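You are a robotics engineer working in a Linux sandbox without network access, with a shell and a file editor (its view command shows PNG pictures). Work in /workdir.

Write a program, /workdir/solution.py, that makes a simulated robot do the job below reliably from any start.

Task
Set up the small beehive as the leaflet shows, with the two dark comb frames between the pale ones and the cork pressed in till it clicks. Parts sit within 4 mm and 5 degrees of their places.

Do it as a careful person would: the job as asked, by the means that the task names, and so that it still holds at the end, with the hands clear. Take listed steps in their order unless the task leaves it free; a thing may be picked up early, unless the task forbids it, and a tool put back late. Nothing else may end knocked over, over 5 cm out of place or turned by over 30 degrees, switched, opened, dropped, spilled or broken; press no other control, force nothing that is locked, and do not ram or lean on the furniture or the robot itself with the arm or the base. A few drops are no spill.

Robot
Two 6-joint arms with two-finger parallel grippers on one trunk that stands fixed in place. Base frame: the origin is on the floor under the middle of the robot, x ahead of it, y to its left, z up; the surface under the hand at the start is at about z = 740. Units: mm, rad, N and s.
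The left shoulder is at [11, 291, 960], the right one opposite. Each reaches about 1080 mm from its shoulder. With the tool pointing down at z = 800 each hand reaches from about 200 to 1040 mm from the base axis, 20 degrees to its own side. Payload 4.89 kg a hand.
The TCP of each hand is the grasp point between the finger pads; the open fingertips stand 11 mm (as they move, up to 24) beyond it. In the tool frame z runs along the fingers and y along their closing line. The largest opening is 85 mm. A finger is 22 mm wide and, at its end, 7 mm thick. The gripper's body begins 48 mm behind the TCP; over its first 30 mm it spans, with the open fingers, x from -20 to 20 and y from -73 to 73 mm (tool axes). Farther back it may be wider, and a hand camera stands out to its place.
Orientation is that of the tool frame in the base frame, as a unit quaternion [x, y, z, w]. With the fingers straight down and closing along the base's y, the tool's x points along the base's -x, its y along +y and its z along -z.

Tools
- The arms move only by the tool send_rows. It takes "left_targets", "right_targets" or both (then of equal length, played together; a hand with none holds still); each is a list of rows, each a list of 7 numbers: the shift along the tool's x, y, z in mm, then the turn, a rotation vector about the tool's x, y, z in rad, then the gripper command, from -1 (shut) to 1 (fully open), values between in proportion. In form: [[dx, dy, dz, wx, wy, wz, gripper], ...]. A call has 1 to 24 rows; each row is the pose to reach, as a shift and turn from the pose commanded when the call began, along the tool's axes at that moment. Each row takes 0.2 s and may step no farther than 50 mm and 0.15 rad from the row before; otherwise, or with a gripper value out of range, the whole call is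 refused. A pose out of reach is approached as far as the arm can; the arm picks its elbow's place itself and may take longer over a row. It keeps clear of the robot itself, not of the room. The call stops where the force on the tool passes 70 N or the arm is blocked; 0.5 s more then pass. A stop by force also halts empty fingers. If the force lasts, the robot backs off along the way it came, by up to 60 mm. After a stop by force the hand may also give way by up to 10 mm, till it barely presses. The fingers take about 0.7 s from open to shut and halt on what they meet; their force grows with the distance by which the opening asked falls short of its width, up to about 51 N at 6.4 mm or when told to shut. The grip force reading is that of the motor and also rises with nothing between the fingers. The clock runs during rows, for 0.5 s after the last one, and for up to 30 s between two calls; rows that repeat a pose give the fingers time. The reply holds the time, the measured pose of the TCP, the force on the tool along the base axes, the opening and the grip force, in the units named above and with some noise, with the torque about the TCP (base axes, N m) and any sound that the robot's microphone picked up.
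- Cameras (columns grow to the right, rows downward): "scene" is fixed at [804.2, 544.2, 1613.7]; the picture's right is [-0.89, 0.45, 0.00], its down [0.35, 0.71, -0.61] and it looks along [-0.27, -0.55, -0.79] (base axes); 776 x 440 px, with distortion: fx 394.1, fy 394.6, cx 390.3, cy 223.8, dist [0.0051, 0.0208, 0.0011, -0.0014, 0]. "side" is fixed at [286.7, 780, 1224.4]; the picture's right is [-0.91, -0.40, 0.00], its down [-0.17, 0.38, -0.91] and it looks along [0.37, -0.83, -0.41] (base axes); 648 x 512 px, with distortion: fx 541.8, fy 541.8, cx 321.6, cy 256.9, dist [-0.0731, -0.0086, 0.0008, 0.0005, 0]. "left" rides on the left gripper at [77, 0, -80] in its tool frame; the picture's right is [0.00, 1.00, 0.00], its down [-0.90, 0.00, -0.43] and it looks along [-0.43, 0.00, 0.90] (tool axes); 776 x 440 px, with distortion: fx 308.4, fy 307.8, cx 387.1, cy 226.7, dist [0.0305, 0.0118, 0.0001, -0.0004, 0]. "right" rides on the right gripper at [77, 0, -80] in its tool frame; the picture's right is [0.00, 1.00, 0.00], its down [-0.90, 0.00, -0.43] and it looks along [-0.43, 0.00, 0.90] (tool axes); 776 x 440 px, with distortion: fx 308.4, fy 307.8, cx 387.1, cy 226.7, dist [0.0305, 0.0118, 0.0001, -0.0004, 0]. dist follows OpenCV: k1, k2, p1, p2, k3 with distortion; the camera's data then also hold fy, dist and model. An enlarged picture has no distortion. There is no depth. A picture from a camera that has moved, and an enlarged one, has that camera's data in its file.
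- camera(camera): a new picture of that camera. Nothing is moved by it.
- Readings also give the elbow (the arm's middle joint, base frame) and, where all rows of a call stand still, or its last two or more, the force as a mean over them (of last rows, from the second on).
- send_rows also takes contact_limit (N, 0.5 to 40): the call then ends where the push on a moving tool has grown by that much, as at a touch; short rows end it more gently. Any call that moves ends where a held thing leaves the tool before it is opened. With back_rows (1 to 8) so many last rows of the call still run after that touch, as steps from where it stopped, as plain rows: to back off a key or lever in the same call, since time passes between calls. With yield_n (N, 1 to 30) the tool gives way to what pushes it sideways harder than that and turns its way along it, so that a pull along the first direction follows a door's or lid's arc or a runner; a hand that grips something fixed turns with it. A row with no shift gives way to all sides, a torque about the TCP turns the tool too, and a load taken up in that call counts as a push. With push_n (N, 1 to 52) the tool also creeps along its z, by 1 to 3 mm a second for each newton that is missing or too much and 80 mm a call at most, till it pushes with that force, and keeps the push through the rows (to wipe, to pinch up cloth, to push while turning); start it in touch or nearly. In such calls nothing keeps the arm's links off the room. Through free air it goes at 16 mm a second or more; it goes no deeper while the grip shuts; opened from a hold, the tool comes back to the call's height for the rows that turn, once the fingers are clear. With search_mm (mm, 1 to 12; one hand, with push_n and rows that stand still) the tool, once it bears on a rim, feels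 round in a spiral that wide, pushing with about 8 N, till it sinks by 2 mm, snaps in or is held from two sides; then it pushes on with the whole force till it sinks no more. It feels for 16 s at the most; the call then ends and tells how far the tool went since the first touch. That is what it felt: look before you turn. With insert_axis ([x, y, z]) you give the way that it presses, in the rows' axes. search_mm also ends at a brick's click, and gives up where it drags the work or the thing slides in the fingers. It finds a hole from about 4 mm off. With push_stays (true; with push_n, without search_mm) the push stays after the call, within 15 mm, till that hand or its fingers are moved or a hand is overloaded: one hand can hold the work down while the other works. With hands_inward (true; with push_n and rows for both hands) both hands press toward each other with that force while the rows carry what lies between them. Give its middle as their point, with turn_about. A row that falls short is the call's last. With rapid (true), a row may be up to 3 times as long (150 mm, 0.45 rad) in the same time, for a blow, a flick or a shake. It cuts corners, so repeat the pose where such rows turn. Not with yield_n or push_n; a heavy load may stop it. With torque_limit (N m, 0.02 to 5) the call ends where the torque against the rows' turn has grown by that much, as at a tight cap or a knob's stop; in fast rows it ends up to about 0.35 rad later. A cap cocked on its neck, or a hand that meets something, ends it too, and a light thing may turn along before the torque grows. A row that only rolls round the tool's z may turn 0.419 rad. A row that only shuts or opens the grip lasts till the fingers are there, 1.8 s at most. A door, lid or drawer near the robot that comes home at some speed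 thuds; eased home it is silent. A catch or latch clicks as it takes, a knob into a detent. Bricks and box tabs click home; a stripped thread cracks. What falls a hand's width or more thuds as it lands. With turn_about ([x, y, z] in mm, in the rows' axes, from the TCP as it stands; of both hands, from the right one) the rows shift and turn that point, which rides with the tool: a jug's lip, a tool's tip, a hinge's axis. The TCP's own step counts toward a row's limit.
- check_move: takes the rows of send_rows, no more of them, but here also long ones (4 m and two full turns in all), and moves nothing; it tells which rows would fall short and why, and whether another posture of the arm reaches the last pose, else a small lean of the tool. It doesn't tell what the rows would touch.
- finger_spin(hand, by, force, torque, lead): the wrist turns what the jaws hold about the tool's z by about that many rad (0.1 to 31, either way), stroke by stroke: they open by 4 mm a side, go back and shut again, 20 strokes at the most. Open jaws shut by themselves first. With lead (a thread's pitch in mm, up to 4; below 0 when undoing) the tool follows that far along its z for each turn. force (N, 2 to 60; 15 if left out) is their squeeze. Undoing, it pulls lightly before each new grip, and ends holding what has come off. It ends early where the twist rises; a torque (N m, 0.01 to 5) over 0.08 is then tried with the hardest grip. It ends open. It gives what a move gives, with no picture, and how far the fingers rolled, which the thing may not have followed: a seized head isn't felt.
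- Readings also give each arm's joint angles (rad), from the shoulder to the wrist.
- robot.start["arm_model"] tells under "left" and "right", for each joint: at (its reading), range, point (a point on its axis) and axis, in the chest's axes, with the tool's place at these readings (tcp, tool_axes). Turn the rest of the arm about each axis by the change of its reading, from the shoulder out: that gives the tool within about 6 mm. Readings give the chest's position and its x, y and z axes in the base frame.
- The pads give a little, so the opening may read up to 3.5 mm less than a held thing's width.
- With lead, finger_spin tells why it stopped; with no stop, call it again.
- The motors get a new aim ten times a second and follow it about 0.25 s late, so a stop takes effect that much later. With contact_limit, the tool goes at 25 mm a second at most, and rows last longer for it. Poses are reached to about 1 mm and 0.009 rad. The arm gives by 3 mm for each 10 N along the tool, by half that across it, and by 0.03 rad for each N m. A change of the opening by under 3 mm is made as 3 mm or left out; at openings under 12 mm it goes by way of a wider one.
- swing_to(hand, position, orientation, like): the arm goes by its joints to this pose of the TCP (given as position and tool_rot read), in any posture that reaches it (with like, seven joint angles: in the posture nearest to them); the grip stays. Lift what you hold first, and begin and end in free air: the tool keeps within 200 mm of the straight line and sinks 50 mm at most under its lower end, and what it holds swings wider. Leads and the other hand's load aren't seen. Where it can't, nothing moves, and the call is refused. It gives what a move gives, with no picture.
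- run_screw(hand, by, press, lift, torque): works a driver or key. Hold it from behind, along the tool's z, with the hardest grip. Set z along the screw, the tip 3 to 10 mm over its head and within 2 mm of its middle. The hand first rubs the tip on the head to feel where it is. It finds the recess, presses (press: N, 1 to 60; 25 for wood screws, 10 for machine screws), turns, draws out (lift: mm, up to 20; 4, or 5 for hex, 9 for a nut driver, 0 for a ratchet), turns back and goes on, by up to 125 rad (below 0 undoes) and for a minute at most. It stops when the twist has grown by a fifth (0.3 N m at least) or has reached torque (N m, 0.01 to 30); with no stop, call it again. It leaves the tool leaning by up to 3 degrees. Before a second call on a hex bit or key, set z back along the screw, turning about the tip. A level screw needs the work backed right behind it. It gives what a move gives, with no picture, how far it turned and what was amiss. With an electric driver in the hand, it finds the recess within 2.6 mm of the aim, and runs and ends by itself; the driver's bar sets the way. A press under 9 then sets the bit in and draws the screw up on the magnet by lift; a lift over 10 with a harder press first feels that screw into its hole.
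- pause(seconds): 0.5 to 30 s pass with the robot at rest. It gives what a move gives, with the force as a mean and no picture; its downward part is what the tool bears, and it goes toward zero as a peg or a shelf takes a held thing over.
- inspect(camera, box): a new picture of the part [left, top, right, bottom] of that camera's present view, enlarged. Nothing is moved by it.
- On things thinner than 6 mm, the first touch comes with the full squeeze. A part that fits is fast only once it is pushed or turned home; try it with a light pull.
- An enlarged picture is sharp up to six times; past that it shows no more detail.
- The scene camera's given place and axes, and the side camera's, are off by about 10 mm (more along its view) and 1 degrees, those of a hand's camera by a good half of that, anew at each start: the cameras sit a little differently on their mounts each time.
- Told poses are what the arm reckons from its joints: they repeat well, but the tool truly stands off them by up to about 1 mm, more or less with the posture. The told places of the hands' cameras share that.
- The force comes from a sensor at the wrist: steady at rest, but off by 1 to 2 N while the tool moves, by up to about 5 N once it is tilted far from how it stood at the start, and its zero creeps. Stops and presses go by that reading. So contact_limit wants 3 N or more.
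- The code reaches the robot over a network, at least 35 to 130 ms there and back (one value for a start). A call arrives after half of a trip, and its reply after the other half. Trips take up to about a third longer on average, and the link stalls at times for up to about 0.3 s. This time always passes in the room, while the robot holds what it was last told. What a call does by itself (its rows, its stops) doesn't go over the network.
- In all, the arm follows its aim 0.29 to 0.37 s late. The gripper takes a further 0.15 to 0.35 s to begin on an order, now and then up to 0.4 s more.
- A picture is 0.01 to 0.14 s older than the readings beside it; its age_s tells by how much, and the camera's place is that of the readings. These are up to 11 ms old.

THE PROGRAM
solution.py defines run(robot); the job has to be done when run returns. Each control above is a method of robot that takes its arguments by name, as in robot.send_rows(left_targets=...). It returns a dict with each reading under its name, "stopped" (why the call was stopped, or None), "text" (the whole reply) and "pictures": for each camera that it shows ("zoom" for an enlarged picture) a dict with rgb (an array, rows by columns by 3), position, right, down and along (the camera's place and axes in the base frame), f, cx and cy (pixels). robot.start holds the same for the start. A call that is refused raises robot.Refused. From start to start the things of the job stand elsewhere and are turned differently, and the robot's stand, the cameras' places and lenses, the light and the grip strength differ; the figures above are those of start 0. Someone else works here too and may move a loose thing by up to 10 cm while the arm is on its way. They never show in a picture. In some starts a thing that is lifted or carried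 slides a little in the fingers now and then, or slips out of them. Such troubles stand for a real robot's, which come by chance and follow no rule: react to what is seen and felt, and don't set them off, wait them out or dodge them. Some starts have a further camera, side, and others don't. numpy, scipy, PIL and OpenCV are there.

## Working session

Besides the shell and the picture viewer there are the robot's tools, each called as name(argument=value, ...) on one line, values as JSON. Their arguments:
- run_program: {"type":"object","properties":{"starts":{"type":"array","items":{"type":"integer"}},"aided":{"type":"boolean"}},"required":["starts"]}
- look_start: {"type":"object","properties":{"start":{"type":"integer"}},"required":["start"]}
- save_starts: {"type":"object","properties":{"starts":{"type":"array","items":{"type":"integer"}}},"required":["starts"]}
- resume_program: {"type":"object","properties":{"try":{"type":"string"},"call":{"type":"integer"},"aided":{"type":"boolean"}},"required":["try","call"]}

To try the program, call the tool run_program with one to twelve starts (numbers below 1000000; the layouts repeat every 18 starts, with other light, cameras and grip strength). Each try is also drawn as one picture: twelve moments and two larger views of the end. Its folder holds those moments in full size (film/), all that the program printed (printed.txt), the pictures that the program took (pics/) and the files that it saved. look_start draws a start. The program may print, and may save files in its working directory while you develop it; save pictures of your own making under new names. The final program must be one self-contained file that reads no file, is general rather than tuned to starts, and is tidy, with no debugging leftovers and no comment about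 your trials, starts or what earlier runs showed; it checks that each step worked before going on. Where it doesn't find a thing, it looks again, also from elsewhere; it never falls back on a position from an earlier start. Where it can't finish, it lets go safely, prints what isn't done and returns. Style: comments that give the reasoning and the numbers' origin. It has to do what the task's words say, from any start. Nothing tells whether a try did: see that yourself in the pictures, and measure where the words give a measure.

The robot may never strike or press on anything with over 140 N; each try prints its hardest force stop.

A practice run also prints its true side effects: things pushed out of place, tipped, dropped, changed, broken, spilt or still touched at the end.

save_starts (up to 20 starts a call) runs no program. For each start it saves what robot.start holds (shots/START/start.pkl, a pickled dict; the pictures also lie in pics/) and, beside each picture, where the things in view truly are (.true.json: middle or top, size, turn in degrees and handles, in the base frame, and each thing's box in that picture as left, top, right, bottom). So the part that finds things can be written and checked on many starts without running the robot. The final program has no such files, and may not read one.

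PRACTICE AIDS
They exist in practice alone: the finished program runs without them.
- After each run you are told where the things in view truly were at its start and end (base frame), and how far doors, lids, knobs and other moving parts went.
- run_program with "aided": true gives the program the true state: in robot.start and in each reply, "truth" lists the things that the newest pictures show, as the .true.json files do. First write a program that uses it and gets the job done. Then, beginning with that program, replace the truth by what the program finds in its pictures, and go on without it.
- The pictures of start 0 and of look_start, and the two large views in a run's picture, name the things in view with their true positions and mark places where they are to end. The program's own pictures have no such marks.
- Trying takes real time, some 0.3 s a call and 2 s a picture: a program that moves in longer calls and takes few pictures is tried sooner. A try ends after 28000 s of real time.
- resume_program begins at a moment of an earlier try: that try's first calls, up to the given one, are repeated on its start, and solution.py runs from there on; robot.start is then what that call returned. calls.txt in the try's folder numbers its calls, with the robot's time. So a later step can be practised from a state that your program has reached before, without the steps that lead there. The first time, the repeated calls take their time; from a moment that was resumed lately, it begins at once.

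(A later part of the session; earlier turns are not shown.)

```bash
cd /workdir; ls; ls src dev runs; cat src/00_head.py src/10_geometry.py src/20_models.py
```

```text
dev
pics
runs
shots
solution.py
src
start0
dev:
ba.py
base0.py
col.py
lib.py
lib0.py
meas1.py
meas2.py
meas3.py
mont.py
t_search.py
x8.pkl

runs:
002_start0
003_start7
004_start8

src:
00_head.py
10_geometry.py
20_models.py
30_vision.py
"""Set up the small beehive as its leaflet shows.

The order is the leaflet's: the pale frames into the outer notches, the dark ones between them,
the feeder into its bay, the gate down its guides, the crown board, the cork, the roof.

The parts fit with about 1 mm of play, while the hand cameras are told only to about 6 mm. So
each hand first calibrates its camera on the hive box. From then on every place comes from
fitting a model of the part to the edges in a fresh picture: before each grasp, in the fingers,
before each placing, and once more after letting go.
"""

from functools import lru_cache
from itertools import product

import cv2
import numpy as np
from numpy.linalg import inv, norm
from scipy.spatial import ConvexHull
from scipy.spatial.transform import Rotation

# ---------------------------------------------------------------------------
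# Geometry. A pose is a 4 x 4 matrix; lengths are in mm, angles in rad.
# ---------------------------------------------------------------------------

DEG = np.pi / 180
UP = np.array([0.0, 0.0, 1.0])


def shift(x=0.0, y=0.0, z=0.0):
    pose = np.eye(4)
    pose[:3, 3] = x, y, z
    return pose


def turn(x=0.0, y=0.0, z=0.0):
    """The pose that turns by this rotation vector."""
    pose = np.eye(4)
    pose[:3, :3] = cv2.Rodrigues(np.array([x, y, z], float))[0]
    return pose


def rotvec(pose):
    return Rotation.from_matrix(pose[:3, :3]).as_rotvec()


def place(pose, points):
    return np.asarray(points, float) @ pose[:3, :3].T + pose[:3, 3]


def heading(pose):
    return np.arctan2(pose[1, 0], pose[0, 0])


def gap(a, b):
    """How far two poses lie apart: (mm, rad)."""
    between = inv(a) @ b
    return norm(between[:3, 3]), norm(rotvec(between))


class Solid:
    """A convex piece of one colour. Its edges are used for fitting only if it is `traced`."""

    def __init__(self, corners, colour=None, traced=True):
        self.corners = np.array(corners, float)
        self.colour, self.traced = colour, traced and colour is not None
        hull = ConvexHull(self.corners)
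        self.planes = np.unique(hull.equations.round(5), axis=0)
        self.edges = []
        for i, others in enumerate(hull.neighbors):
            for j in others[others > i]:
                normals = hull.equations[[i, j], :3]
                if normals[0] @ normals[1] < 0.9999:
                    ends = np.intersect1d(hull.simplices[i], hull.simplices[j])
                    self.edges.append((*self.corners[ends], *normals))

    def distance(self, points):
        """Signed distance: exact before a face, a little short before an edge."""
        return (points @ self.planes[:, :3].T + self.planes[:, 3]).max(-1)

    def hides(self, points, eye):
        """Which of the points lie behind this piece for the eye."""
        outside = points @ self.planes[:, :3].T + self.planes[:, 3] + 0.05
        rate = (eye - points) @ self.planes[:, :3].T
        crossing = -outside / np.where(abs(rate) < 1e-9, 1e-9, rate)
        enter = np.where(rate < 0, crossing, 0).max(1).clip(0)
        leave = np.where(rate >= 0, crossing, 1).min(1).clip(None, 1)
        return enter < leave


def block(xs, ys, zs, colour=None, traced=True):
    """A cuboid; a single number stands for that half size about zero."""
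    spans = [(-s, s) if np.isscalar(s) else s for s in (xs, ys, zs)]
    return Solid(list(product(*spans)), colour, traced)


def drum(radius, zs, colour=None, traced=True):
    angles = np.arange(32) * np.pi / 16
    return Solid([(radius * np.cos(a), radius * np.sin(a), z) for a in angles for z in zs],
                 colour, traced)


class Model:
    """A rigid thing made of convex pieces, with points spread along its edges.

    `decals` are thin pieces that stand for holes and openings when the thing is drawn.
    """

    def __init__(self, solids, spacing, decals=()):
        self.solids, self.decals = solids, list(decals)
        self.corners = np.vstack([s.corners for s in solids])
        self.middle = (self.corners.min(0) + self.corners.max(0)) / 2
        self.radius = norm(self.corners - self.middle, axis=1).max()
        rows, colours = [], []
        for solid in solids + self.decals:
            for a, b, n1, n2 in solid.edges if solid.traced else ():
                count = max(1, int(norm(b - a) / spacing))
                for t in (np.arange(count) + 0.5) / count:
                    rows.append((a + t * (b - a), (b - a) / norm(b - a), n1, n2))
                    colours.append(solid.colour)
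        rows = np.array(rows).reshape(-1, 4, 3)
        # Where another piece carries on flush with a face, there is no edge to be seen.
        points, n1, n2 = rows[:, 0], rows[:, 2], rows[:, 3]
        real = ((self.distance(points + 0.3 * n1 - 0.1 * n2) > 0)
                & (self.distance(points + 0.3 * n2 - 0.1 * n1) > 0))
        self.points, self.tangents, self.n1, self.n2 = rows[real].transpose(1, 0, 2)
        self.colours = np.array(colours)[real]

    def distance(self, points):
        return np.min([s.distance(points) for s in self.solids], axis=0)

    def hides(self, points, eye):
        return np.any([s.hides(points, eye) for s in self.solids], axis=0)

    def visible(self, eye):
        """(edge points in sight, which of them lie on the outline of their piece)."""
        front1 = np.einsum('ij,ij->i', self.n1, eye - self.points) > 0
        front2 = np.einsum('ij,ij->i', self.n2, eye - self.points) > 0
        outline = front1 != front2
        crease = front1 & front2 & (np.einsum('ij,ij->i', self.n1, self.n2) < 0.9)
        index = np.flatnonzero(outline | crease)
        index = index[~self.hides(self.points[index], eye)]
        return index, outline[index]


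# ---------------------------------------------------------------------------
# The things. Sizes were measured by triangulation in hand camera pictures. Each thing's
# origin is under its middle, z up. Pieces are listed from the bottom up, as they are drawn.
# ---------------------------------------------------------------------------

TABLE_Z = 740.0

# Hive box: x runs toward the feeder bay, the entrance is on the -y side.
RIM_Z, LEDGE_Z, NOTCH_Z, FLOOR_Z = 124.0, 116.0, 102.0, 12.0
NOTCH_X = (-79.0, -43.0, -7.0, 29.0)
BAY_X, GUIDES_X, WALL_Y, GUIDES_TOP_Z = 74.0, -43.0, -79.0, 70.0


def box_model():
    pieces = [block((-83, -3), (-105, WALL_Y), (0, FLOOR_Z), 'white')]
    for xs in ((-71, -59), (-27, -15)):
        pieces.append(block(xs, (-87.5, -84), (FLOOR_Z, GUIDES_TOP_Z), 'white'))
    for xs in ((-71, -63.5), (-22.5, -15)):
        pieces.append(block(xs, (-84, WALL_Y), (FLOOR_Z, GUIDES_TOP_Z), 'white', False))
    for side in (-1, 1):
        pieces.append(block(111, sorted((73 * side, 79 * side)), (0, RIM_Z), 'blue'))
        pieces.append(block(sorted((105 * side, 111 * side)), 73, (0, RIM_Z), 'blue'))
        pieces.append(block(sorted((97 * side, 105 * side)), 73, (0, LEDGE_Z)))
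        pieces.append(block(97, sorted((65 * side, 73 * side)), (0, NOTCH_Z)))
    opening = block(105, 73, (RIM_Z - 0.1, RIM_Z), 'other', False)
    return Model(pieces, 6, [opening])


def frame_model(colour):
    """A 22 x 144 x 12 top bar along y, with the comb's 80 mm hanging under it."""
    bar = block(11, 72, (80, 92), colour)
    bar.edges = [edge for edge in bar.edges if edge[0][2] == edge[1][2] == 92]
    return Model([block(8, 62, (0, 80), 'other', False), bar], 3)


def feeder_model():
    """An open 44 x 127 x 100 trough with rounded corners and a 12 mm bar across its top."""
    pieces = [block(19.5, 61, (0, 3), 'green', False), block(19.5, 6, (80, 100), 'green')]
    for side in (-1, 1):
        long_wall = block(sorted((19.5 * side, 22 * side)), 59, (0, 100), 'green')
        end_wall = block(17.5, sorted((61 * side, 63.5 * side)), (0, 100), 'green')
        for wall in (long_wall, end_wall):
            wall.edges = [edge for edge in wall.edges if edge[0][2] == edge[1][2]]
        pieces += [long_wall, end_wall]
    return Model(pieces, 3)


def gate_model():
    """A 40 x 4 x 88 plate, its back at y = 0, with a knob at the top and two air slits."""
    plate = Solid([(side * x, y, z) for side in (-1, 1) for y in (-4, 0)
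                   for x, z in ((17.5, 0), (20, 2.5), (20, 88))], 'yellow')
    slits = [block(12, (-4, 0), (z - 2, z + 2), 'other', False) for z in (10, 17)]
    return Model([block(10, (-22, -4), (68, 88), 'yellow'), plate], 2, slits)


def roof_model():
    slopes = [Solid([(x, side * y, z - depth) for x in (-125, 125) for depth in (0, 3)
                     for y, z in ((0, 71), (97, 25.5))], 'red') for side in (-1, 1)]
    skirt = Solid([(x, y, z) for x in (-119, 119)
                   for y, z in ((-87, 0), (87, 0), (-87, 26), (87, 26), (0, 67))], 'white')
    return Model([skirt, *slopes, block(80, 9, (67, 92), 'white')], 5)


def leaflet_model():
    """The card leans back from its lower edge, which is its x axis. Only its foot is searched
    for, as its top is seen against the white wall or not at all."""
    foot, rest = (Solid([(x, 190 * t + dy, 265 * t) for x in (-210, 210) for dy in (0, 2)
                         for t in span], colour, colour == 'white')
                  for span, colour in (((0, 0.15), 'white'), ((0.15, 1), 'any')))
    card = Model([rest, foot], 8)
    card.middle = foot.corners.mean(0)
    return card


BOX = box_model()
PALE_FRAME, DARK_FRAME = frame_model('wood'), frame_model('brown')
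FEEDER, GATE, ROOF = feeder_model(), gate_model(), roof_model()
BOARD = Model([block(104, 72, (0, 8), 'wood'), drum(22, (8, 24), 'white')], 4,
              [drum(13.4, (23.9, 24), 'other', False)])
CORK = Model([drum(13, (0, 14), 'wood'), drum(17, (14, 25), 'wood')], 2)
STAND = Model([block(25, 40, (0, 35), 'wood')], 4, [block(2.5, 21, (34.9, 35), 'other', False)])
# The rack's x runs across the frames; they hang 12 mm above the table.
RACK = Model([block(118, 84, (0, 6)), block(96, (-80, -64), (0, 102)),
              block(96, (64, 80), (0, 102))], 10)
RACK_HANG_Z = 12.0
LEAFLET = leaflet_model()


def fingertips(opening):
    """How far the fingertips stand beyond the TCP: 11 mm when open and 24 when shut, as
    the fingers swing on 57.5 mm links that stand 37 mm out when open."""
    return 11 + np.sqrt(57.5 ** 2 - (37 - (85 - opening) / 2) ** 2) - 44


@lru_cache(maxsize=None)
def hand_model(opening):
    """The gripper in its tool frame, at an opening in whole mm, without the camera."""
    half, tip = opening / 2, fingertips(opening)
    pieces = [block(30, 43, (-100, -62)), drum(42, (-200, -100))]
    for side in (-1, 1):
        finger = [(half, tip), (half + 7.5, tip), (half, tip - 38), (half + 13, tip - 38)]
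        knuckle = [(half + 2, tip - 24), (half + 9, tip - 24), (half + 30, tip - 47),
                   (half + 31, tip - 55), (half + 5, tip - 50)]
        links = [(half + 6, tip - 48), (half + 31, tip - 55), (62 + opening / 12, -88), (8, -80)]
        for outline, width in ((finger, 11), (knuckle, 14), (links, 20)):
            pieces.append(Solid([(x, side * y, z) for x in (-width, width) for y, z in outline]))
    return Model(pieces, 10)


CAMERA_AT = np.array([77.0, 0.0, -80.0])
CAMERA_LOOKS = np.array([-0.43, 0.0, 0.903])
CAMERA_BODY = block((40, 108), 28, (-122, -68))


@lru_cache(maxsize=None)
def hand_points(opening):
    """Points all over the gripper and its camera, for reckoning clearances."""
    return surface_points(hand_model(opening).solids + [CAMERA_BODY])


def surface_points(solids, spacing=12):
    points = np.vstack([np.linspace(a, b, int(norm(b - a) / spacing) + 2)
                        for solid in solids for a, b, _, _ in solid.edges])
    return points[np.unique((points / 4).round(), axis=0, return_index=True)[1]]
```

```bash
cd /workdir; cat src/30_vision.py; cat dev/lib.py dev/mont.py dev/base0.py dev/t_search.py
```

```text
# ---------------------------------------------------------------------------
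# Vision: colours give the rough place of a thing, its edges the exact one.
# ---------------------------------------------------------------------------

# Ranges of log(R/G), log(B/G) and log(brightness), each less that of the green table top,
# which takes out a camera's colour cast and gain.
COLOURS = {
    'blue': ((-0.45, 0.07), (0.22, 0.70), (-1.0, 2.0)),
    'red': ((0.80, 3.00), (-0.20, 0.70), (-1.0, 2.0)),
    'green': ((-2.00, -0.24), (-1.20, -0.05), (-1.3, 2.0)),
    'yellow': ((0.08, 0.54), (-3.00, -0.52), (-0.6, 2.0)),
    'wood': ((0.18, 0.52), (-0.45, 0.10), (-0.25, 2.0)),
    'brown': ((0.50, 0.88), (-0.42, 0.06), (-0.7, 0.65)),
    'white': ((0.03, 0.28), (0.11, 0.34), (0.25, 2.0)),
}


def log_colours(rgb):
    logs = np.log(cv2.GaussianBlur(rgb.astype(np.float32), (0, 0), 0.9) + 4)
    return np.dstack([logs[..., 0] - logs[..., 1], logs[..., 2] - logs[..., 1], logs.max(2)])


def table_colour(rgb):
    """The table's colour in a wide view: the median of all that is dull green."""
    logs = log_colours(rgb)
    green = cv2.inRange(logs, (-0.5, -0.55, np.log(40)), (-0.03, -0.05, 6)) > 0
    return np.median(logs[green], axis=0) if green.any() else np.array([-0.15, -0.24, 4.6])


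class View:
    """An undistorted picture. `mount` corrects the told place of its camera; `near` lists
    what rides with that camera and blocks its sight, as (model, pose)."""

    def __init__(self, picture, mount, table, near=()):
        self.told = shift(*picture['position'])
        axes = np.array([picture['right'], picture['down'], picture['along']]).T
        self.told[:3, :3] = Rotation.from_matrix(axes).as_matrix()
        self.pose = self.told @ mount
        self.f, self.centre = picture['f'], np.array([picture['cx'], picture['cy']])
        self.near = list(near)
        rgb = picture['rgb']
        self.size = np.array(rgb.shape[1::-1])
        smooth = cv2.GaussianBlur(rgb.astype(np.float32) / 255, (0, 0), 0.8)
        self.lab = cv2.cvtColor(smooth, cv2.COLOR_RGB2Lab)
        self.logs = log_colours(rgb) - table.astype(np.float32)
        self.masks = {}

    @property
    def eye(self):
        return self.pose[:3, 3]

    def mask(self, colour):
        if colour not in self.masks:
            low, high = zip(*COLOURS[colour])
            self.masks[colour] = (cv2.inRange(self.logs, low, high) > 0).astype(np.float32)
        return self.masks[colour]

    def project(self, points, pose=None):
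        pose = self.pose if pose is None else pose
        local = (points - pose[:3, 3]) @ pose[:3, :3]
        return local[..., :2] / np.maximum(local[..., 2:], 5) * self.f + self.centre

    def onto_level(self, pixels, z):
        """The points at height z that these pixels show."""
        rays = np.c_[(pixels - self.centre) / self.f, np.ones(len(pixels))] @ self.pose[:3, :3].T
        return self.eye + rays * ((z - self.eye[2]) / np.minimum(rays[:, 2], -0.05))[:, None]

    def open_sight(self):
        """1 where neither the fingers nor what they hold is in the way."""
        free = np.ones(self.size[::-1], np.uint8)
        for model, pose in self.near:
            for solid in model.solids:
                corners = place(pose, solid.corners)
                if ((corners - self.eye) @ self.pose[:3, 2]).min() > 5:
                    paint(free, self.project(corners), 0)
        return cv2.erode(free, np.ones((7, 7), np.uint8)).astype(np.float32)


def paint(image, pixels, value):
    outline = cv2.convexHull((pixels.clip(-2e4, 2e4) * 16).astype(np.int32))
    cv2.fillConvexPoly(image, outline, value, shift=4)


def sample(image, pixels):
    pixels = pixels.astype(np.float32)
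    return cv2.remap(image, pixels[..., 0], pixels[..., 1], cv2.INTER_LINEAR,
                     borderMode=cv2.BORDER_REPLICATE)


class Edges:
    """The picture's edges that lie within `reach` pixels of a model's, as drawn at `pose`.

    A rough search takes only outlines that have the right colour inside and another outside.
    """

    def __init__(self, view, model, pose, reach, others=(), rough=False):
        self.view = view
        index, outline = model.visible(place(inv(pose), view.eye))
        points = place(pose, model.points[index])
        pixels = view.project(points)
        keep = ((pixels > 5) & (pixels < view.size - 6)).all(1) & (outline | (not rough))
        for other, at in [*view.near, *others]:
            if other is not model or at is not pose:
                back = inv(at)
                keep[keep] = ~other.hides(place(back, points[keep]), place(back, view.eye))
        index, outline, points, pixels = index[keep], outline[keep], points[keep], pixels[keep]
        self.expected = int(outline.sum())
        if not len(index):
            self.points, self.outline = points, outline
            self.pixels = self.normals = pixels
            return

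        along = view.project(points + model.tangents[index] @ pose[:3, :3].T * 0.1) - pixels
        along /= norm(along, axis=1, keepdims=True) + 1e-12
        across = along[:, ::-1] * [-1, 1]
        outward = (model.n1 + model.n2)[index] @ pose[:3, :3].T
        outward = view.project(points + outward * 0.1) - pixels
        across *= np.where((across * outward).sum(1) < 0, -1, 1)[:, None]

        steps = np.arange(-reach - 1, reach + 1.01, 0.5)
        lines = pixels[:, None] + steps[:, None] * across[:, None]
        profile = np.mean([sample(view.lab, lines + k * along[:, None]) for k in (-2, 0, 2)], 0)
        contrast = norm(profile[:, 2:] - profile[:, :-2], axis=2)
        steps, lines = steps[2:-2], lines[:, 2:-2]
        before, peak, after = contrast[:, :-2], contrast[:, 1:-1], contrast[:, 2:]
        inside, outside = np.zeros_like(peak), np.zeros_like(peak)
        for colour in set(model.colours[index]):
            own = model.colours[index] == colour
            mask, step = view.mask(colour), across[own][:, None]
            inside[own] = np.maximum(sample(mask, lines[own] - 1.5 * step),
                                     sample(mask, lines[own] - 3.5 * step))
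            outside[own] = sample(mask, lines[own] + 3.5 * step)
        # 1.5 Lab units per pixel is well above the cameras' grain after the smoothing.
        merit = np.sqrt(peak) * ((peak > before) & (peak >= after) & (peak > 1.5) & (inside > 0.4))
        merit *= np.exp(-(steps / reach) ** 2) * (1 - outside if rough else 1)
        rows, best = np.arange(len(index)), merit.argmax(1)
        a, b, c = before[rows, best], peak[rows, best], after[rows, best]
        offset = steps[best] + 0.25 * (a - c) / np.minimum(a - 2 * b + c, -1e-6)
        found = merit[rows, best] > 0.3
        self.points, self.outline = model.points[index][found], outline[found]
        self.normals = across[found]
        self.pixels = pixels[found] + offset[found, None] * self.normals

    def misfit(self, pose, camera=None):
        drawn = self.view.project(place(pose, self.points), camera)
        return ((drawn - self.pixels) * self.normals).sum(1)


def solve(misfit, start, sigma, scale):
    """Robust Gauss-Newton for pixel misfits, with a prior of `sigma` about zero.

    Neighbouring edge points err alike, so all of them count as 40 at most, of 0.3 px each.
    """
    x = np.array(start, float)
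    for _ in range(4):
        r = misfit(x)
        if not len(r):
            break
        slope = np.array([misfit(x + step) - r for step in np.diag(sigma) * 1e-4]).T * 1e4
        weight = min(1, 40 / len(r)) / 0.3 ** 2 / (1 + (r / scale) ** 2)
        normal = slope.T @ (slope * weight[:, None]) + np.eye(len(x))
        x -= sigma * np.linalg.solve(normal, slope.T @ (weight * r) + x / sigma)
    return x


def motion(x):
    return shift(*x[:3]) @ turn(*x[3:])


# How freely a fit may move a thing (mm and rad). One that stands on the table keeps its
# height but for the arm's own error of about 1 mm.
STANDING = np.array([50, 50, 0.7, 0.001, 0.001, 0.5])
FREE = np.array([30, 30, 30, 0.3, 0.3, 0.3])


class Fit:
    """A model fitted to pictures, starting from a guess that is good to `reach` pixels.

    `sigma` holds along the axes of `about`; by default the base's, at the thing's middle.
    `quality` is the share of the outline in sight that was found, `support` its number of points.
    """

    def __init__(self, views, model, guess, sigma, about=None, others=(), reach=10):
        about = shift(*place(guess, model.middle)) if about is None else about
        local, x = inv(about) @ guess, np.zeros(6)
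        stages = [(r, True) for r in (24, 16, 10, 6) if r <= reach] + [(4, False), (2.5, False)]
        for radius, rough in stages:
            self.pose = about @ motion(x) @ local
            found = [Edges(view, model, self.pose, radius, others, rough) for view in views]
            x = solve(lambda x: np.concatenate([e.misfit(about @ motion(x) @ local) for e in found]),
                      x, sigma, radius / 4)
        self.pose = about @ motion(x) @ local
        self.edges = found
        self.support = sum(int((abs(e.misfit(self.pose))[e.outline] < 1.2).sum()) for e in found)
        self.quality = self.support / max(1, sum(e.expected for e in found))


def colour_match(view, masks, model, pose, scale):
    """Slide the model, drawn in its colours at `pose`, over the reduced colour masks.

    Returns how much more of each colour lies inside its patch than in a band round it (1 at
    best), and the pose at that place.
    """
    pieces = [s for s in model.solids + model.decals if s.colour]
    drawn = [view.project(place(pose, s.corners)) * scale for s in pieces]
    extent = np.vstack([pixels for piece, pixels in zip(pieces, drawn) if piece.colour != 'any'])
    low = np.floor(extent.min(0)).astype(int) - 4
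    size = np.ceil(extent.max(0)).astype(int) + 5 - low
    if size.max() > 250:
        return -1, pose
    labels = np.zeros(size[::-1], np.uint8)
    names = ['other', 'any', *masks]
    for piece, pixels in zip(pieces, drawn):
        paint(labels, pixels - low, names.index(piece.colour))
    slack = int(size.max() * 0.3) + 2
    corner = low - slack
    total, weights = 0, 0
    for colour, mask in masks.items():
        patch = (labels == names.index(colour)).astype(np.float32)
        band = (cv2.dilate(patch, np.ones((7, 7), np.uint8)) - patch) * (labels != 1)
        if patch.any() and band.any():
            window = cv2.warpAffine(mask, np.float32([[1, 0, -corner[0]], [0, 1, -corner[1]]]),
                                    tuple(int(n) for n in size + 2 * slack))
            weight = patch.sum() ** 0.25
            template = patch / patch.sum() - band / band.sum()
            total = total + weight * cv2.matchTemplate(window, template, cv2.TM_CCORR)
            weights += weight
    if not weights:
        return -1, pose
    _, score, _, at = cv2.minMaxLoc(total / weights)
    middle = place(pose, model.middle)
    moved = view.onto_level(view.project(middle)[None] + (np.array(at) - slack) / scale, middle[2])
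    return score, shift(*(moved[0] - middle)) @ pose


def colour_search(view, model, attitudes, within, count=4):
    """Rough poses of the model in a picture, best first, as (score, pose).

    `attitudes` are its possible poses about the origin, `within` tells which places are allowed.
    """
    free = view.open_sight()
    colours = sorted({s.colour for s in model.solids + model.decals} & set(COLOURS))
    main = max(set(model.colours), key=list(model.colours).count)
    pixels = np.argwhere((view.mask(main) * free)[::2, ::2])[:, ::-1] * 2.0
    level = np.mean([place(a, model.middle)[2] for a in attitudes])
    points = view.onto_level(pixels, level)
    points = points[within(points)]
    if not len(points):
        return []
    # One seed for each cell, of the thing's own size, that shows enough of its main colour.
    _, cell, number = np.unique((points[:, :2] / (model.radius * 0.9)).round(), axis=0,
                                return_inverse=True, return_counts=True)
    matches, reduced = [], {}
    for k in np.argsort(-number)[:150]:
        seed = points[cell.ravel() == k].mean(0)
        radius = model.radius * view.f / max(50, (seed - view.eye) @ view.pose[:3, 2])
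        if 4 * number[k] < 0.05 * radius ** 2:
            continue
        scale = min(1, 2 ** (np.round(2 * np.log2(28 / radius)) / 2))
        if scale not in reduced:
            reduced[scale] = {c: cv2.resize(view.mask(c) * free, None, fx=scale, fy=scale,
                                            interpolation=cv2.INTER_AREA) for c in colours}
        for attitude in attitudes:
            offset = seed - place(attitude, model.middle)
            pose = shift(*offset[:2]) @ attitude
            matches.append((*colour_match(view, reduced[scale], model, pose, scale), scale))
    matches.sort(key=lambda m: -m[0])
    # The perspective changes with the place, so the best are drawn again where they landed.
    matches = [colour_match(view, reduced[scale], model, pose, scale)
               for _, pose, scale in matches[:12 * count]]
    best = []
    for score, pose in sorted(matches, key=lambda m: -m[0]):
        repeats = any(gap(pose, p)[0] < 15 and gap(pose, p)[1] < 12 * DEG for _, p in best)
        if score > 0.2 and not repeats and within(place(pose, model.middle)[None])[0]:
            best.append((score, pose))
    return best[:count]


def spins(rest=np.eye(4), through=360, step=12):
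    """A resting pose, turned about the vertical in steps, on the table."""
    return [shift(z=TABLE_Z) @ turn(z=a * DEG) @ rest for a in range(0, through, step)]


def on_table(points):
    """The part of the table that the arms can work on."""
    return (points[:, 0] > 220) & (points[:, 0] < 1060) & (abs(points[:, 1]) < 720)


import sys,pickle,json,time,glob
sys.path.insert(0,'/workdir/dev')
for f in sorted(glob.glob('/workdir/src/*.py')): exec(compile(open(f).read(),f,'exec'))
from mont import mont
np.set_printoptions(precision=2,suppress=True,linewidth=200)
def overlay(v,rgb,items=(),fits=(),near=False):
    im=rgb.copy()
    for m,T in items:
        idx,_=m.visible(place(inv(T),v.eye))
        for u in v.project(place(T,m.points[idx])):
            if abs(u).max()<5000: cv2.circle(im,(int(round(u[0])),int(round(u[1]))),1,(255,0,255),-1)
    if near:
        for m,T in v.near:
            for s in m.solids:
                P=place(T,s.corners)
                if ((P-v.eye)@v.pose[:3,2]).min()>5: cv2.polylines(im,[cv2.convexHull(v.project(P).astype(np.int32))],True,(0,255,255),1)
    for f in fits:
        for e in f.edges:
            if e.view is v:
                for u,r in zip(e.pixels,e.misfit(f.pose)): cv2.circle(im,(int(round(u[0])),int(round(u[1]))),1,(0,255,0) if abs(r)<1.2 else (255,0,0),-1)
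    return im
PAL={'blue':(0,0,255),'red':(255,0,0),'green':(0,255,0),'yellow':(255,255,0),'wood':(230,170,110),'brown':(120,50,0),'white':(255,255,255)}
def labels(v):
    im=np.zeros(v.lab.shape,np.uint8)+60
    for c,p in PAL.items(): im[v.mask(c)>0]=p
    return im
def truth(s):
    T={}
    for c in ['scene','side','left','right']:
        for t in json.load(open(f'/workdir/shots/{s}/pics/000_{c}.true.json'))['things']: T[(t['name'],tuple(t['centre']))]=t
    return list(T.values())
def shot(s,h):
    st=pickle.load(open(f'/workdir/shots/{s}/start.pkl','rb'))
    p=dict(st['pictures'][h]); K=np.array([[p['f'],0,p['cx']],[0,p['fy'],p['cy']],[0,0,1]]); K2=K.copy(); K2[1,1]=p['f']
    p['rgb']=cv2.undistort(p['rgb'],K,np.array(p['dist']),None,K2)
    T=shift(*st[h+'_position']); T[:3,:3]=Rotation.from_quat(st[h+'_tool_rot']).as_matrix()
    return View(p,np.eye(4),table_colour(p['rgb']),[(hand_model(85),T)]),p['rgb']
import sys,pickle,cv2,numpy as np
def mont(ims,out,cols=2,labels=None,scale=1):
    h=max(i.shape[0] for i in ims); w=max(i.shape[1] for i in ims)
    rows=(len(ims)+cols-1)//cols
    M=np.zeros((rows*h,cols*w,3),np.uint8)
    for k,i in enumerate(ims):
        i=np.ascontiguousarray(i).copy()
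        if labels is not None: cv2.putText(i,str(labels[k]),(5,20),0,0.7,(255,0,255),2)
        M[k//cols*h:k//cols*h+i.shape[0],k%cols*w:k%cols*w+i.shape[1]]=i
    if scale!=1: M=cv2.resize(M,None,fx=scale,fy=scale,interpolation=cv2.INTER_AREA)
    cv2.imwrite(out,M[...,::-1])
if __name__=='__main__':
    L=pickle.load(open(sys.argv[1],'rb')); idx=[int(a) for a in sys.argv[3:]]
    mont([L[i]['pic']['rgb'] for i in idx],sys.argv[2],labels=idx)
import numpy as np, cv2, time, pickle
from scipy.spatial.transform import Rotation as Rot
DOWN=np.diag([-1.,1.,-1.])
def rz(a): return Rot.from_rotvec([0,0,a]).as_matrix()
def ry(a): return Rot.from_rotvec([0,a,0]).as_matrix()
def rx(a): return Rot.from_rotvec([a,0,0]).as_matrix()
D=np.radians
class B:
    def __init__(s,robot):
        s.r=robot; s.last=robot.start; s.g={'left':1,'right':1}; s.log=[]
    def pose(s,h):
        return np.array(s.last[h+'_position'],float),Rot.from_quat(s.last[h+'_tool_rot']).as_matrix()
    def call(s,name,**k):
        t=time.time()
        r=getattr(s.r,name)(**k)
        if 'left_position' in r: s.last=r
        if r.get('stopped'): print(name,'STOP',r['stopped'])
        s.dt=time.time()-t
        return r
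    def move(s,h,p,R=None,g=None,step=45,**k):
        if g is not None: s.g[h]=g
        while True:
            p0,R0=s.pose(h)
            if R is None: R=R0
            d=R0.T@(np.array(p,float)-p0); w=Rot.from_matrix(R0.T@R).as_rotvec()
            n=int(max(np.ceil(np.linalg.norm(d)/step),np.ceil(np.linalg.norm(w)/0.14),1))
            m=min(n,24)
            rows=[[*(d*i/n),*(w*i/n),s.g[h]] for i in range(1,m+1)]
            r=s.call('send_rows',**{h+'_targets':[[float(x) for x in row] for row in rows]},**k)
            if m==n or r['stopped']: return r
    def swing(s,h,p,R,**k):
        return s.call('swing_to',hand=h,position=[float(x) for x in p],orientation=[float(x) for x in Rot.from_matrix(R).as_quat()],**k)
    def view(s,h,target,yaw,tilt,dist,zoom=(1,),tag=''):
        # camera looks at target; tilt = angle of the optical axis from straight down
        R=rz(D(yaw))@ry(-D(tilt-25.4))@DOWN
        cam=np.array(target,float)-dist*R@np.array([-0.429,0,0.903])
        p=cam-R@np.array([77,0,-80.])
        try: s.swing(h,p,R)
        except s.r.Refused as e:
            print('refused',tag,e); return
        s.call('pause',seconds=0.5)
        for z in zoom:
            w,hh=388/z,220/z
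            r=s.call('inspect',camera=h,box=[int(388-w),int(220-hh),int(388+w),int(220+hh)]) if z>0.5 else s.call('camera',camera=h)
            pic=list(r['pictures'].values())[0]
            s.log.append(dict(tag=tag,hand=h,pic=pic,pose=s.pose(h),z=z))
            print(len(s.log)-1,tag,z,np.round(s.pose(h)[0]-p,1),round(s.dt,1),s.last[h+'_joint angles'],pic['rgb'].shape,pic['f'])
exec(open('dev/lib.py').read())
GR=shift(y=42,z=3.5)@turn(x=74.5*DEG)
K={'hive box':(BOX,spins()),'syrup feeder':(FEEDER,spins(through=180)),'hive roof':(ROOF,spins(through=180)),'crown board':(BOARD,spins(through=180)),'cork':(CORK,spins(through=1)),
 'entrance gate':(GATE,spins(GR)),'comb frame':(DARK_FRAME,spins(shift(z=12),through=180,step=10)),'leaflet':(LEAFLET,[shift(z=740)@turn(z=a*DEG) for a in range(-130,-49,8)]),'stand':(STAND,spins(through=180))}
for n,(m,att) in K.items():
    if len(sys.argv)>1 and n not in sys.argv[1:]: continue
    print('==',n); t0=time.time()
    for s in range(18):
        line=''
        for h in ('left','right'):
            if (n in('crown board','comb frame'))!=(h=='right') and n!='hive box': continue
            v,rgb=shot(s,h)
            c=colour_search(v,m,att,on_table)
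            tr=[t for t in truth(s) if t['name']==n]
            if n in('hive box','entrance gate'):
                c+=[(sc,shift(*place(p,m.middle))@turn(z=np.pi)@shift(*-place(p,m.middle))@p) for sc,p in c]
            F=sorted([(Fit([v],m,p,np.array([50,50,8,.015,.015,.5])),sc) for sc,p in c],key=lambda a:-a[0].quality*a[0].support)
            for f,sc in F[:1]:
                mid=place(f.pose,m.middle if n!='leaflet' else [0,95,0])
                e=min([(norm(mid[:2]-t['centre'][:2]),(heading(f.pose)/DEG-t['yaw']+180)%360-180) for t in tr] or [(-1,0)])
                line+=f' |{h[0]} {sc:.2f} q{f.quality:.2f} n{f.support:3d} e{e[0]:3.0f} a{e[1]:4.0f}'
        print(s,line,end='\n' if s%3==2 else '   ')
    print('time',(time.time()-t0)/18)
```

View /workdir/start0/pics/000_scene.png

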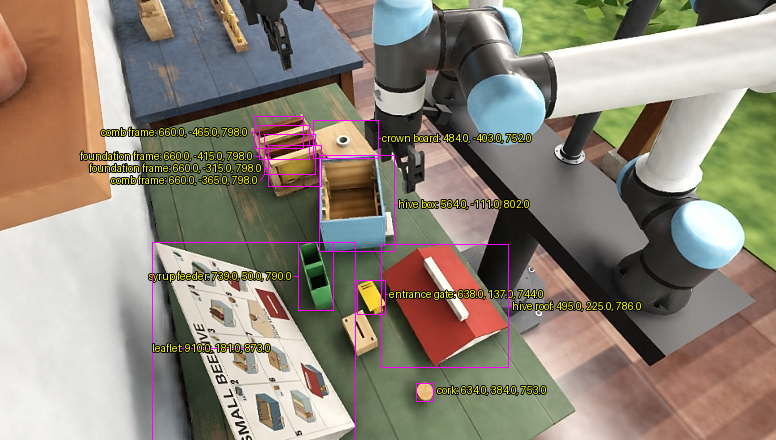

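```bash
cd /workdir; ls pics runs/00*/ | head -120; python3 -c "
import pickle
L=pickle.load(open('runs/004_start8/log.pkl','rb'))
for i,l in enumerate(L): print(i,l['tag'],l['hand'],l['z'],l['pose'][0])
"; cat shots/0/pics/000_scene.true.json | head -60
```

```text
pics:
a.png
b.png
scenes0.png
scenes1.png
scenes2.png

runs/002_start0/:
calls.txt
film
film.png
pics
printed.txt
solution.py

runs/003_start7/:
calls.txt
film
film.png
leaf.png
pics
printed.txt
solution.py

runs/004_start8/:
calls.txt
film
film.png
log.pkl
mount.pkl
pics
printed.txt
solution.py
0 box left 1 [ 579.9  -22.3 1044.1]
1 box left 1.8 [ 579.9  -22.3 1044.1]
2 box left 1 [ 640.2  -81.3 1050.8]
3 box left 1.8 [ 640.2  -81.3 1050.8]
4 box left 1 [ 640.4   37.  1050.7]
5 box left 1.8 [ 640.4   37.  1050.7]
6 box left 1 [ 710.2  -62.5 1050.7]
7 box left 1.8 [ 710.2  -62.5 1050.7]
8 box left 1 [ 695.5    6.1 1055.3]
9 box left 1.8 [ 695.5    6.1 1055.3]
10 guides left 3 [548.8  26.3 945. ]
11 guides left 3 [491.9  -6.9 916.5]
12 guides left 3 [576.1  58.8 945.2]
13 feeder left 2 [711.  161.9 983.3]
14 gate left 3 [676.4 533.2 868.4]
15 gate left 4 [502.2 613.8 867.9]
16 gate left 4 [526.5 420.1 868.1]
17 cork left 6 [668.4 521.1 882.4]
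18 cork left 6 [821.5 538.7 867.9]
19 stand left 3 [769.8 335.1 894.5]
20 stand left 3 [704.7 387.2 917. ]
21 roof left 1.4 [ 602.5  285.2 1010.4]
22 roof left 1.8 [503.5 461.3 989.6]
23 rack right 1 [ 745.2 -290.5 1004.7]
24 rack right 1.7 [ 745.2 -290.5 1004.7]
25 rack right 1 [ 663.9 -416.2 1013.4]
26 rack right 1.8 [ 663.9 -416.2 1013.4]
27 rack right 1 [ 610.4 -289.7 1033.8]
28 rack right 1.8 [ 610.4 -289.7 1033.8]
29 board right 1 [ 568.  -314.   926.4]
30 board right 1.7 [ 568.  -314.   926.4]
31 board right 1 [ 484.1 -399.5  900.7]
32 board right 1.7 [ 484.1 -399.5  900.7]
33 board right 1 [ 544.  -252.   970.7]
34 board right 1.7 [ 544.  -252.   970.7]
{"time_s": 0.0, "things": [{"name": "hive box", "centre": [564.0, -111.0, 802.0], "size": [222.0, 184.0, 124.0], "yaw": -110.0, "tilt": 0, "foot_top_z": [740.0, 864.0], "box": [319, 155, 394, 251]}, {"name": "foundation frame", "centre": [660.0, -315.0, 798.0], "size": [22.0, 144.0, 92.0], "yaw": -90.0, "tilt": 0, "foot_top_z": [752.0, 844.0], "box": [268, 145, 321, 186]}, {"name": "comb frame", "centre": [660.0, -365.0, 798.0], "size": [22.0, 144.0, 92.0], "yaw": -90.0, "tilt": 0, "foot_top_z": [752.0, 844.0], "box": [264, 134, 315, 174]}, {"name": "comb frame", "centre": [660.0, -465.0, 798.0], "size": [22.0, 144.0, 92.0], "yaw": -90.0, "tilt": 0, "foot_top_z": [752.0, 844.0], "box": [254, 116, 303, 148]}, {"name": "foundation frame", "centre": [660.0, -415.0, 798.0], "size": [22.0, 144.0, 92.0], "yaw": -90.0, "tilt": 0, "foot_top_z": [752.0, 844.0], "box": [259, 125, 309, 159]}, {"name": "syrup feeder", "centre": [739.0, 50.0, 790.0], "size": [44.0, 127.0, 100.0], "yaw": -7.0, "tilt": 0, "foot_top_z": [740.0, 840.0], "box": [298, 242, 333, 310]}, {"name": "entrance gate", "centre": [638.0, 137.0, 744.0], "size":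 [40.0, 22.0, 88.0], "yaw": 178.0, "tilt": 75, "foot_top_z": [722.0, 767.0], "box": [357, 280, 385, 314]}, {"name": "crown board", "centre": [484.0, -403.0, 752.0], "size": [208.0, 144.0, 24.0], "yaw": -87.0, "tilt": 0, "foot_top_z": [740.0, 764.0], "box": [313, 120, 378, 158]}, {"name": "hive roof", "centre": [495.0, 225.0, 786.0], "size": [250.0, 194.0, 92.0], "yaw": -90.0, "tilt": 0, "foot_top_z": [740.0, 832.0], "box": [381, 244, 508, 367]}, {"name": "cork", "centre": [634.0, 384.0, 753.0], "size": [34.0, 34.0, 26.0], "yaw": -159.0, "tilt": 0, "foot_top_z": [740.0, 766.0], "box": [416, 383, 433, 401]}, {"name": "leaflet", "centre": [910.0, 181.0, 873.0], "size": [420.0, 193.0, 265.0], "yaw": -82.0, "tilt": 0, "foot_top_z": [740.0, 1005.0], "box": [152, 242, 355, 452]}]}
```

View /workdir/runs/003_start7/leaf.png

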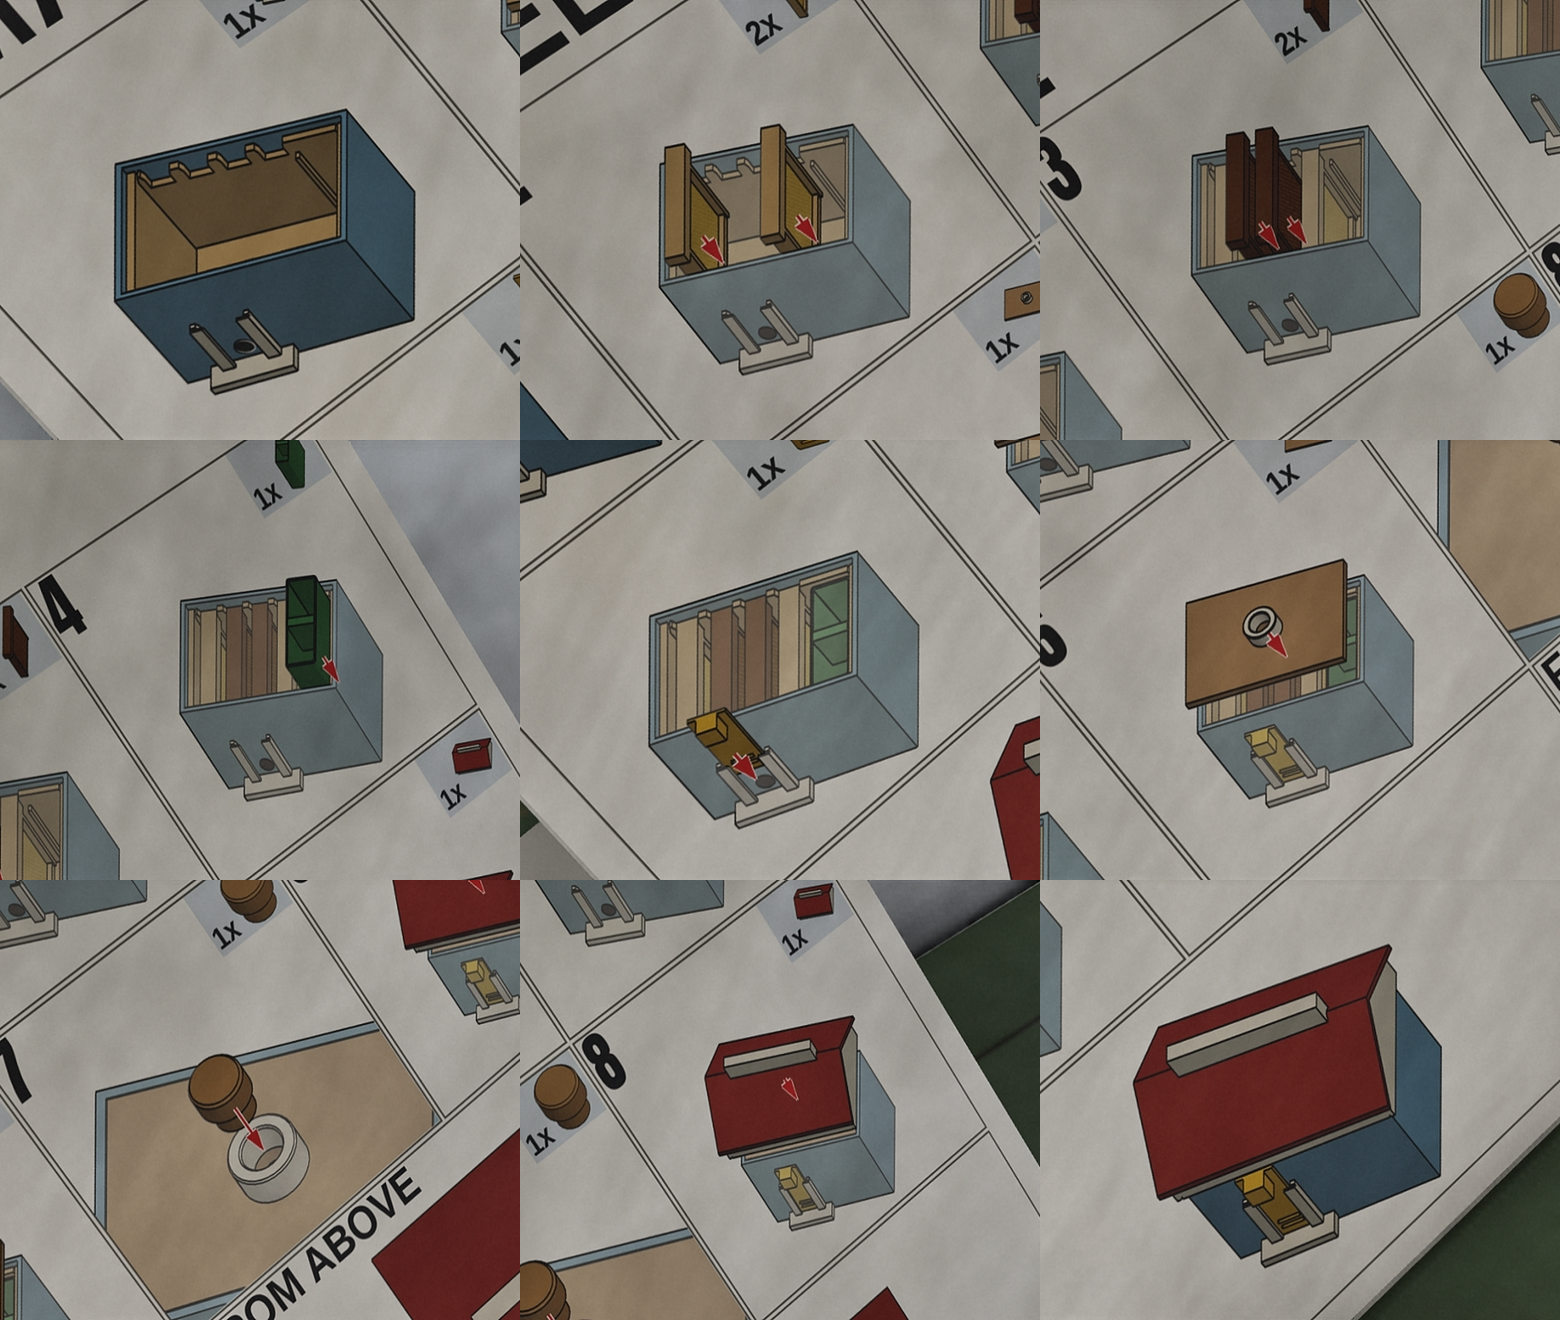

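```bash
cd /workdir; python3 dev/mont.py runs/004_start8/log.pkl pics/a.png 1 10 12 14 15 19
```

```text
(no output)
```

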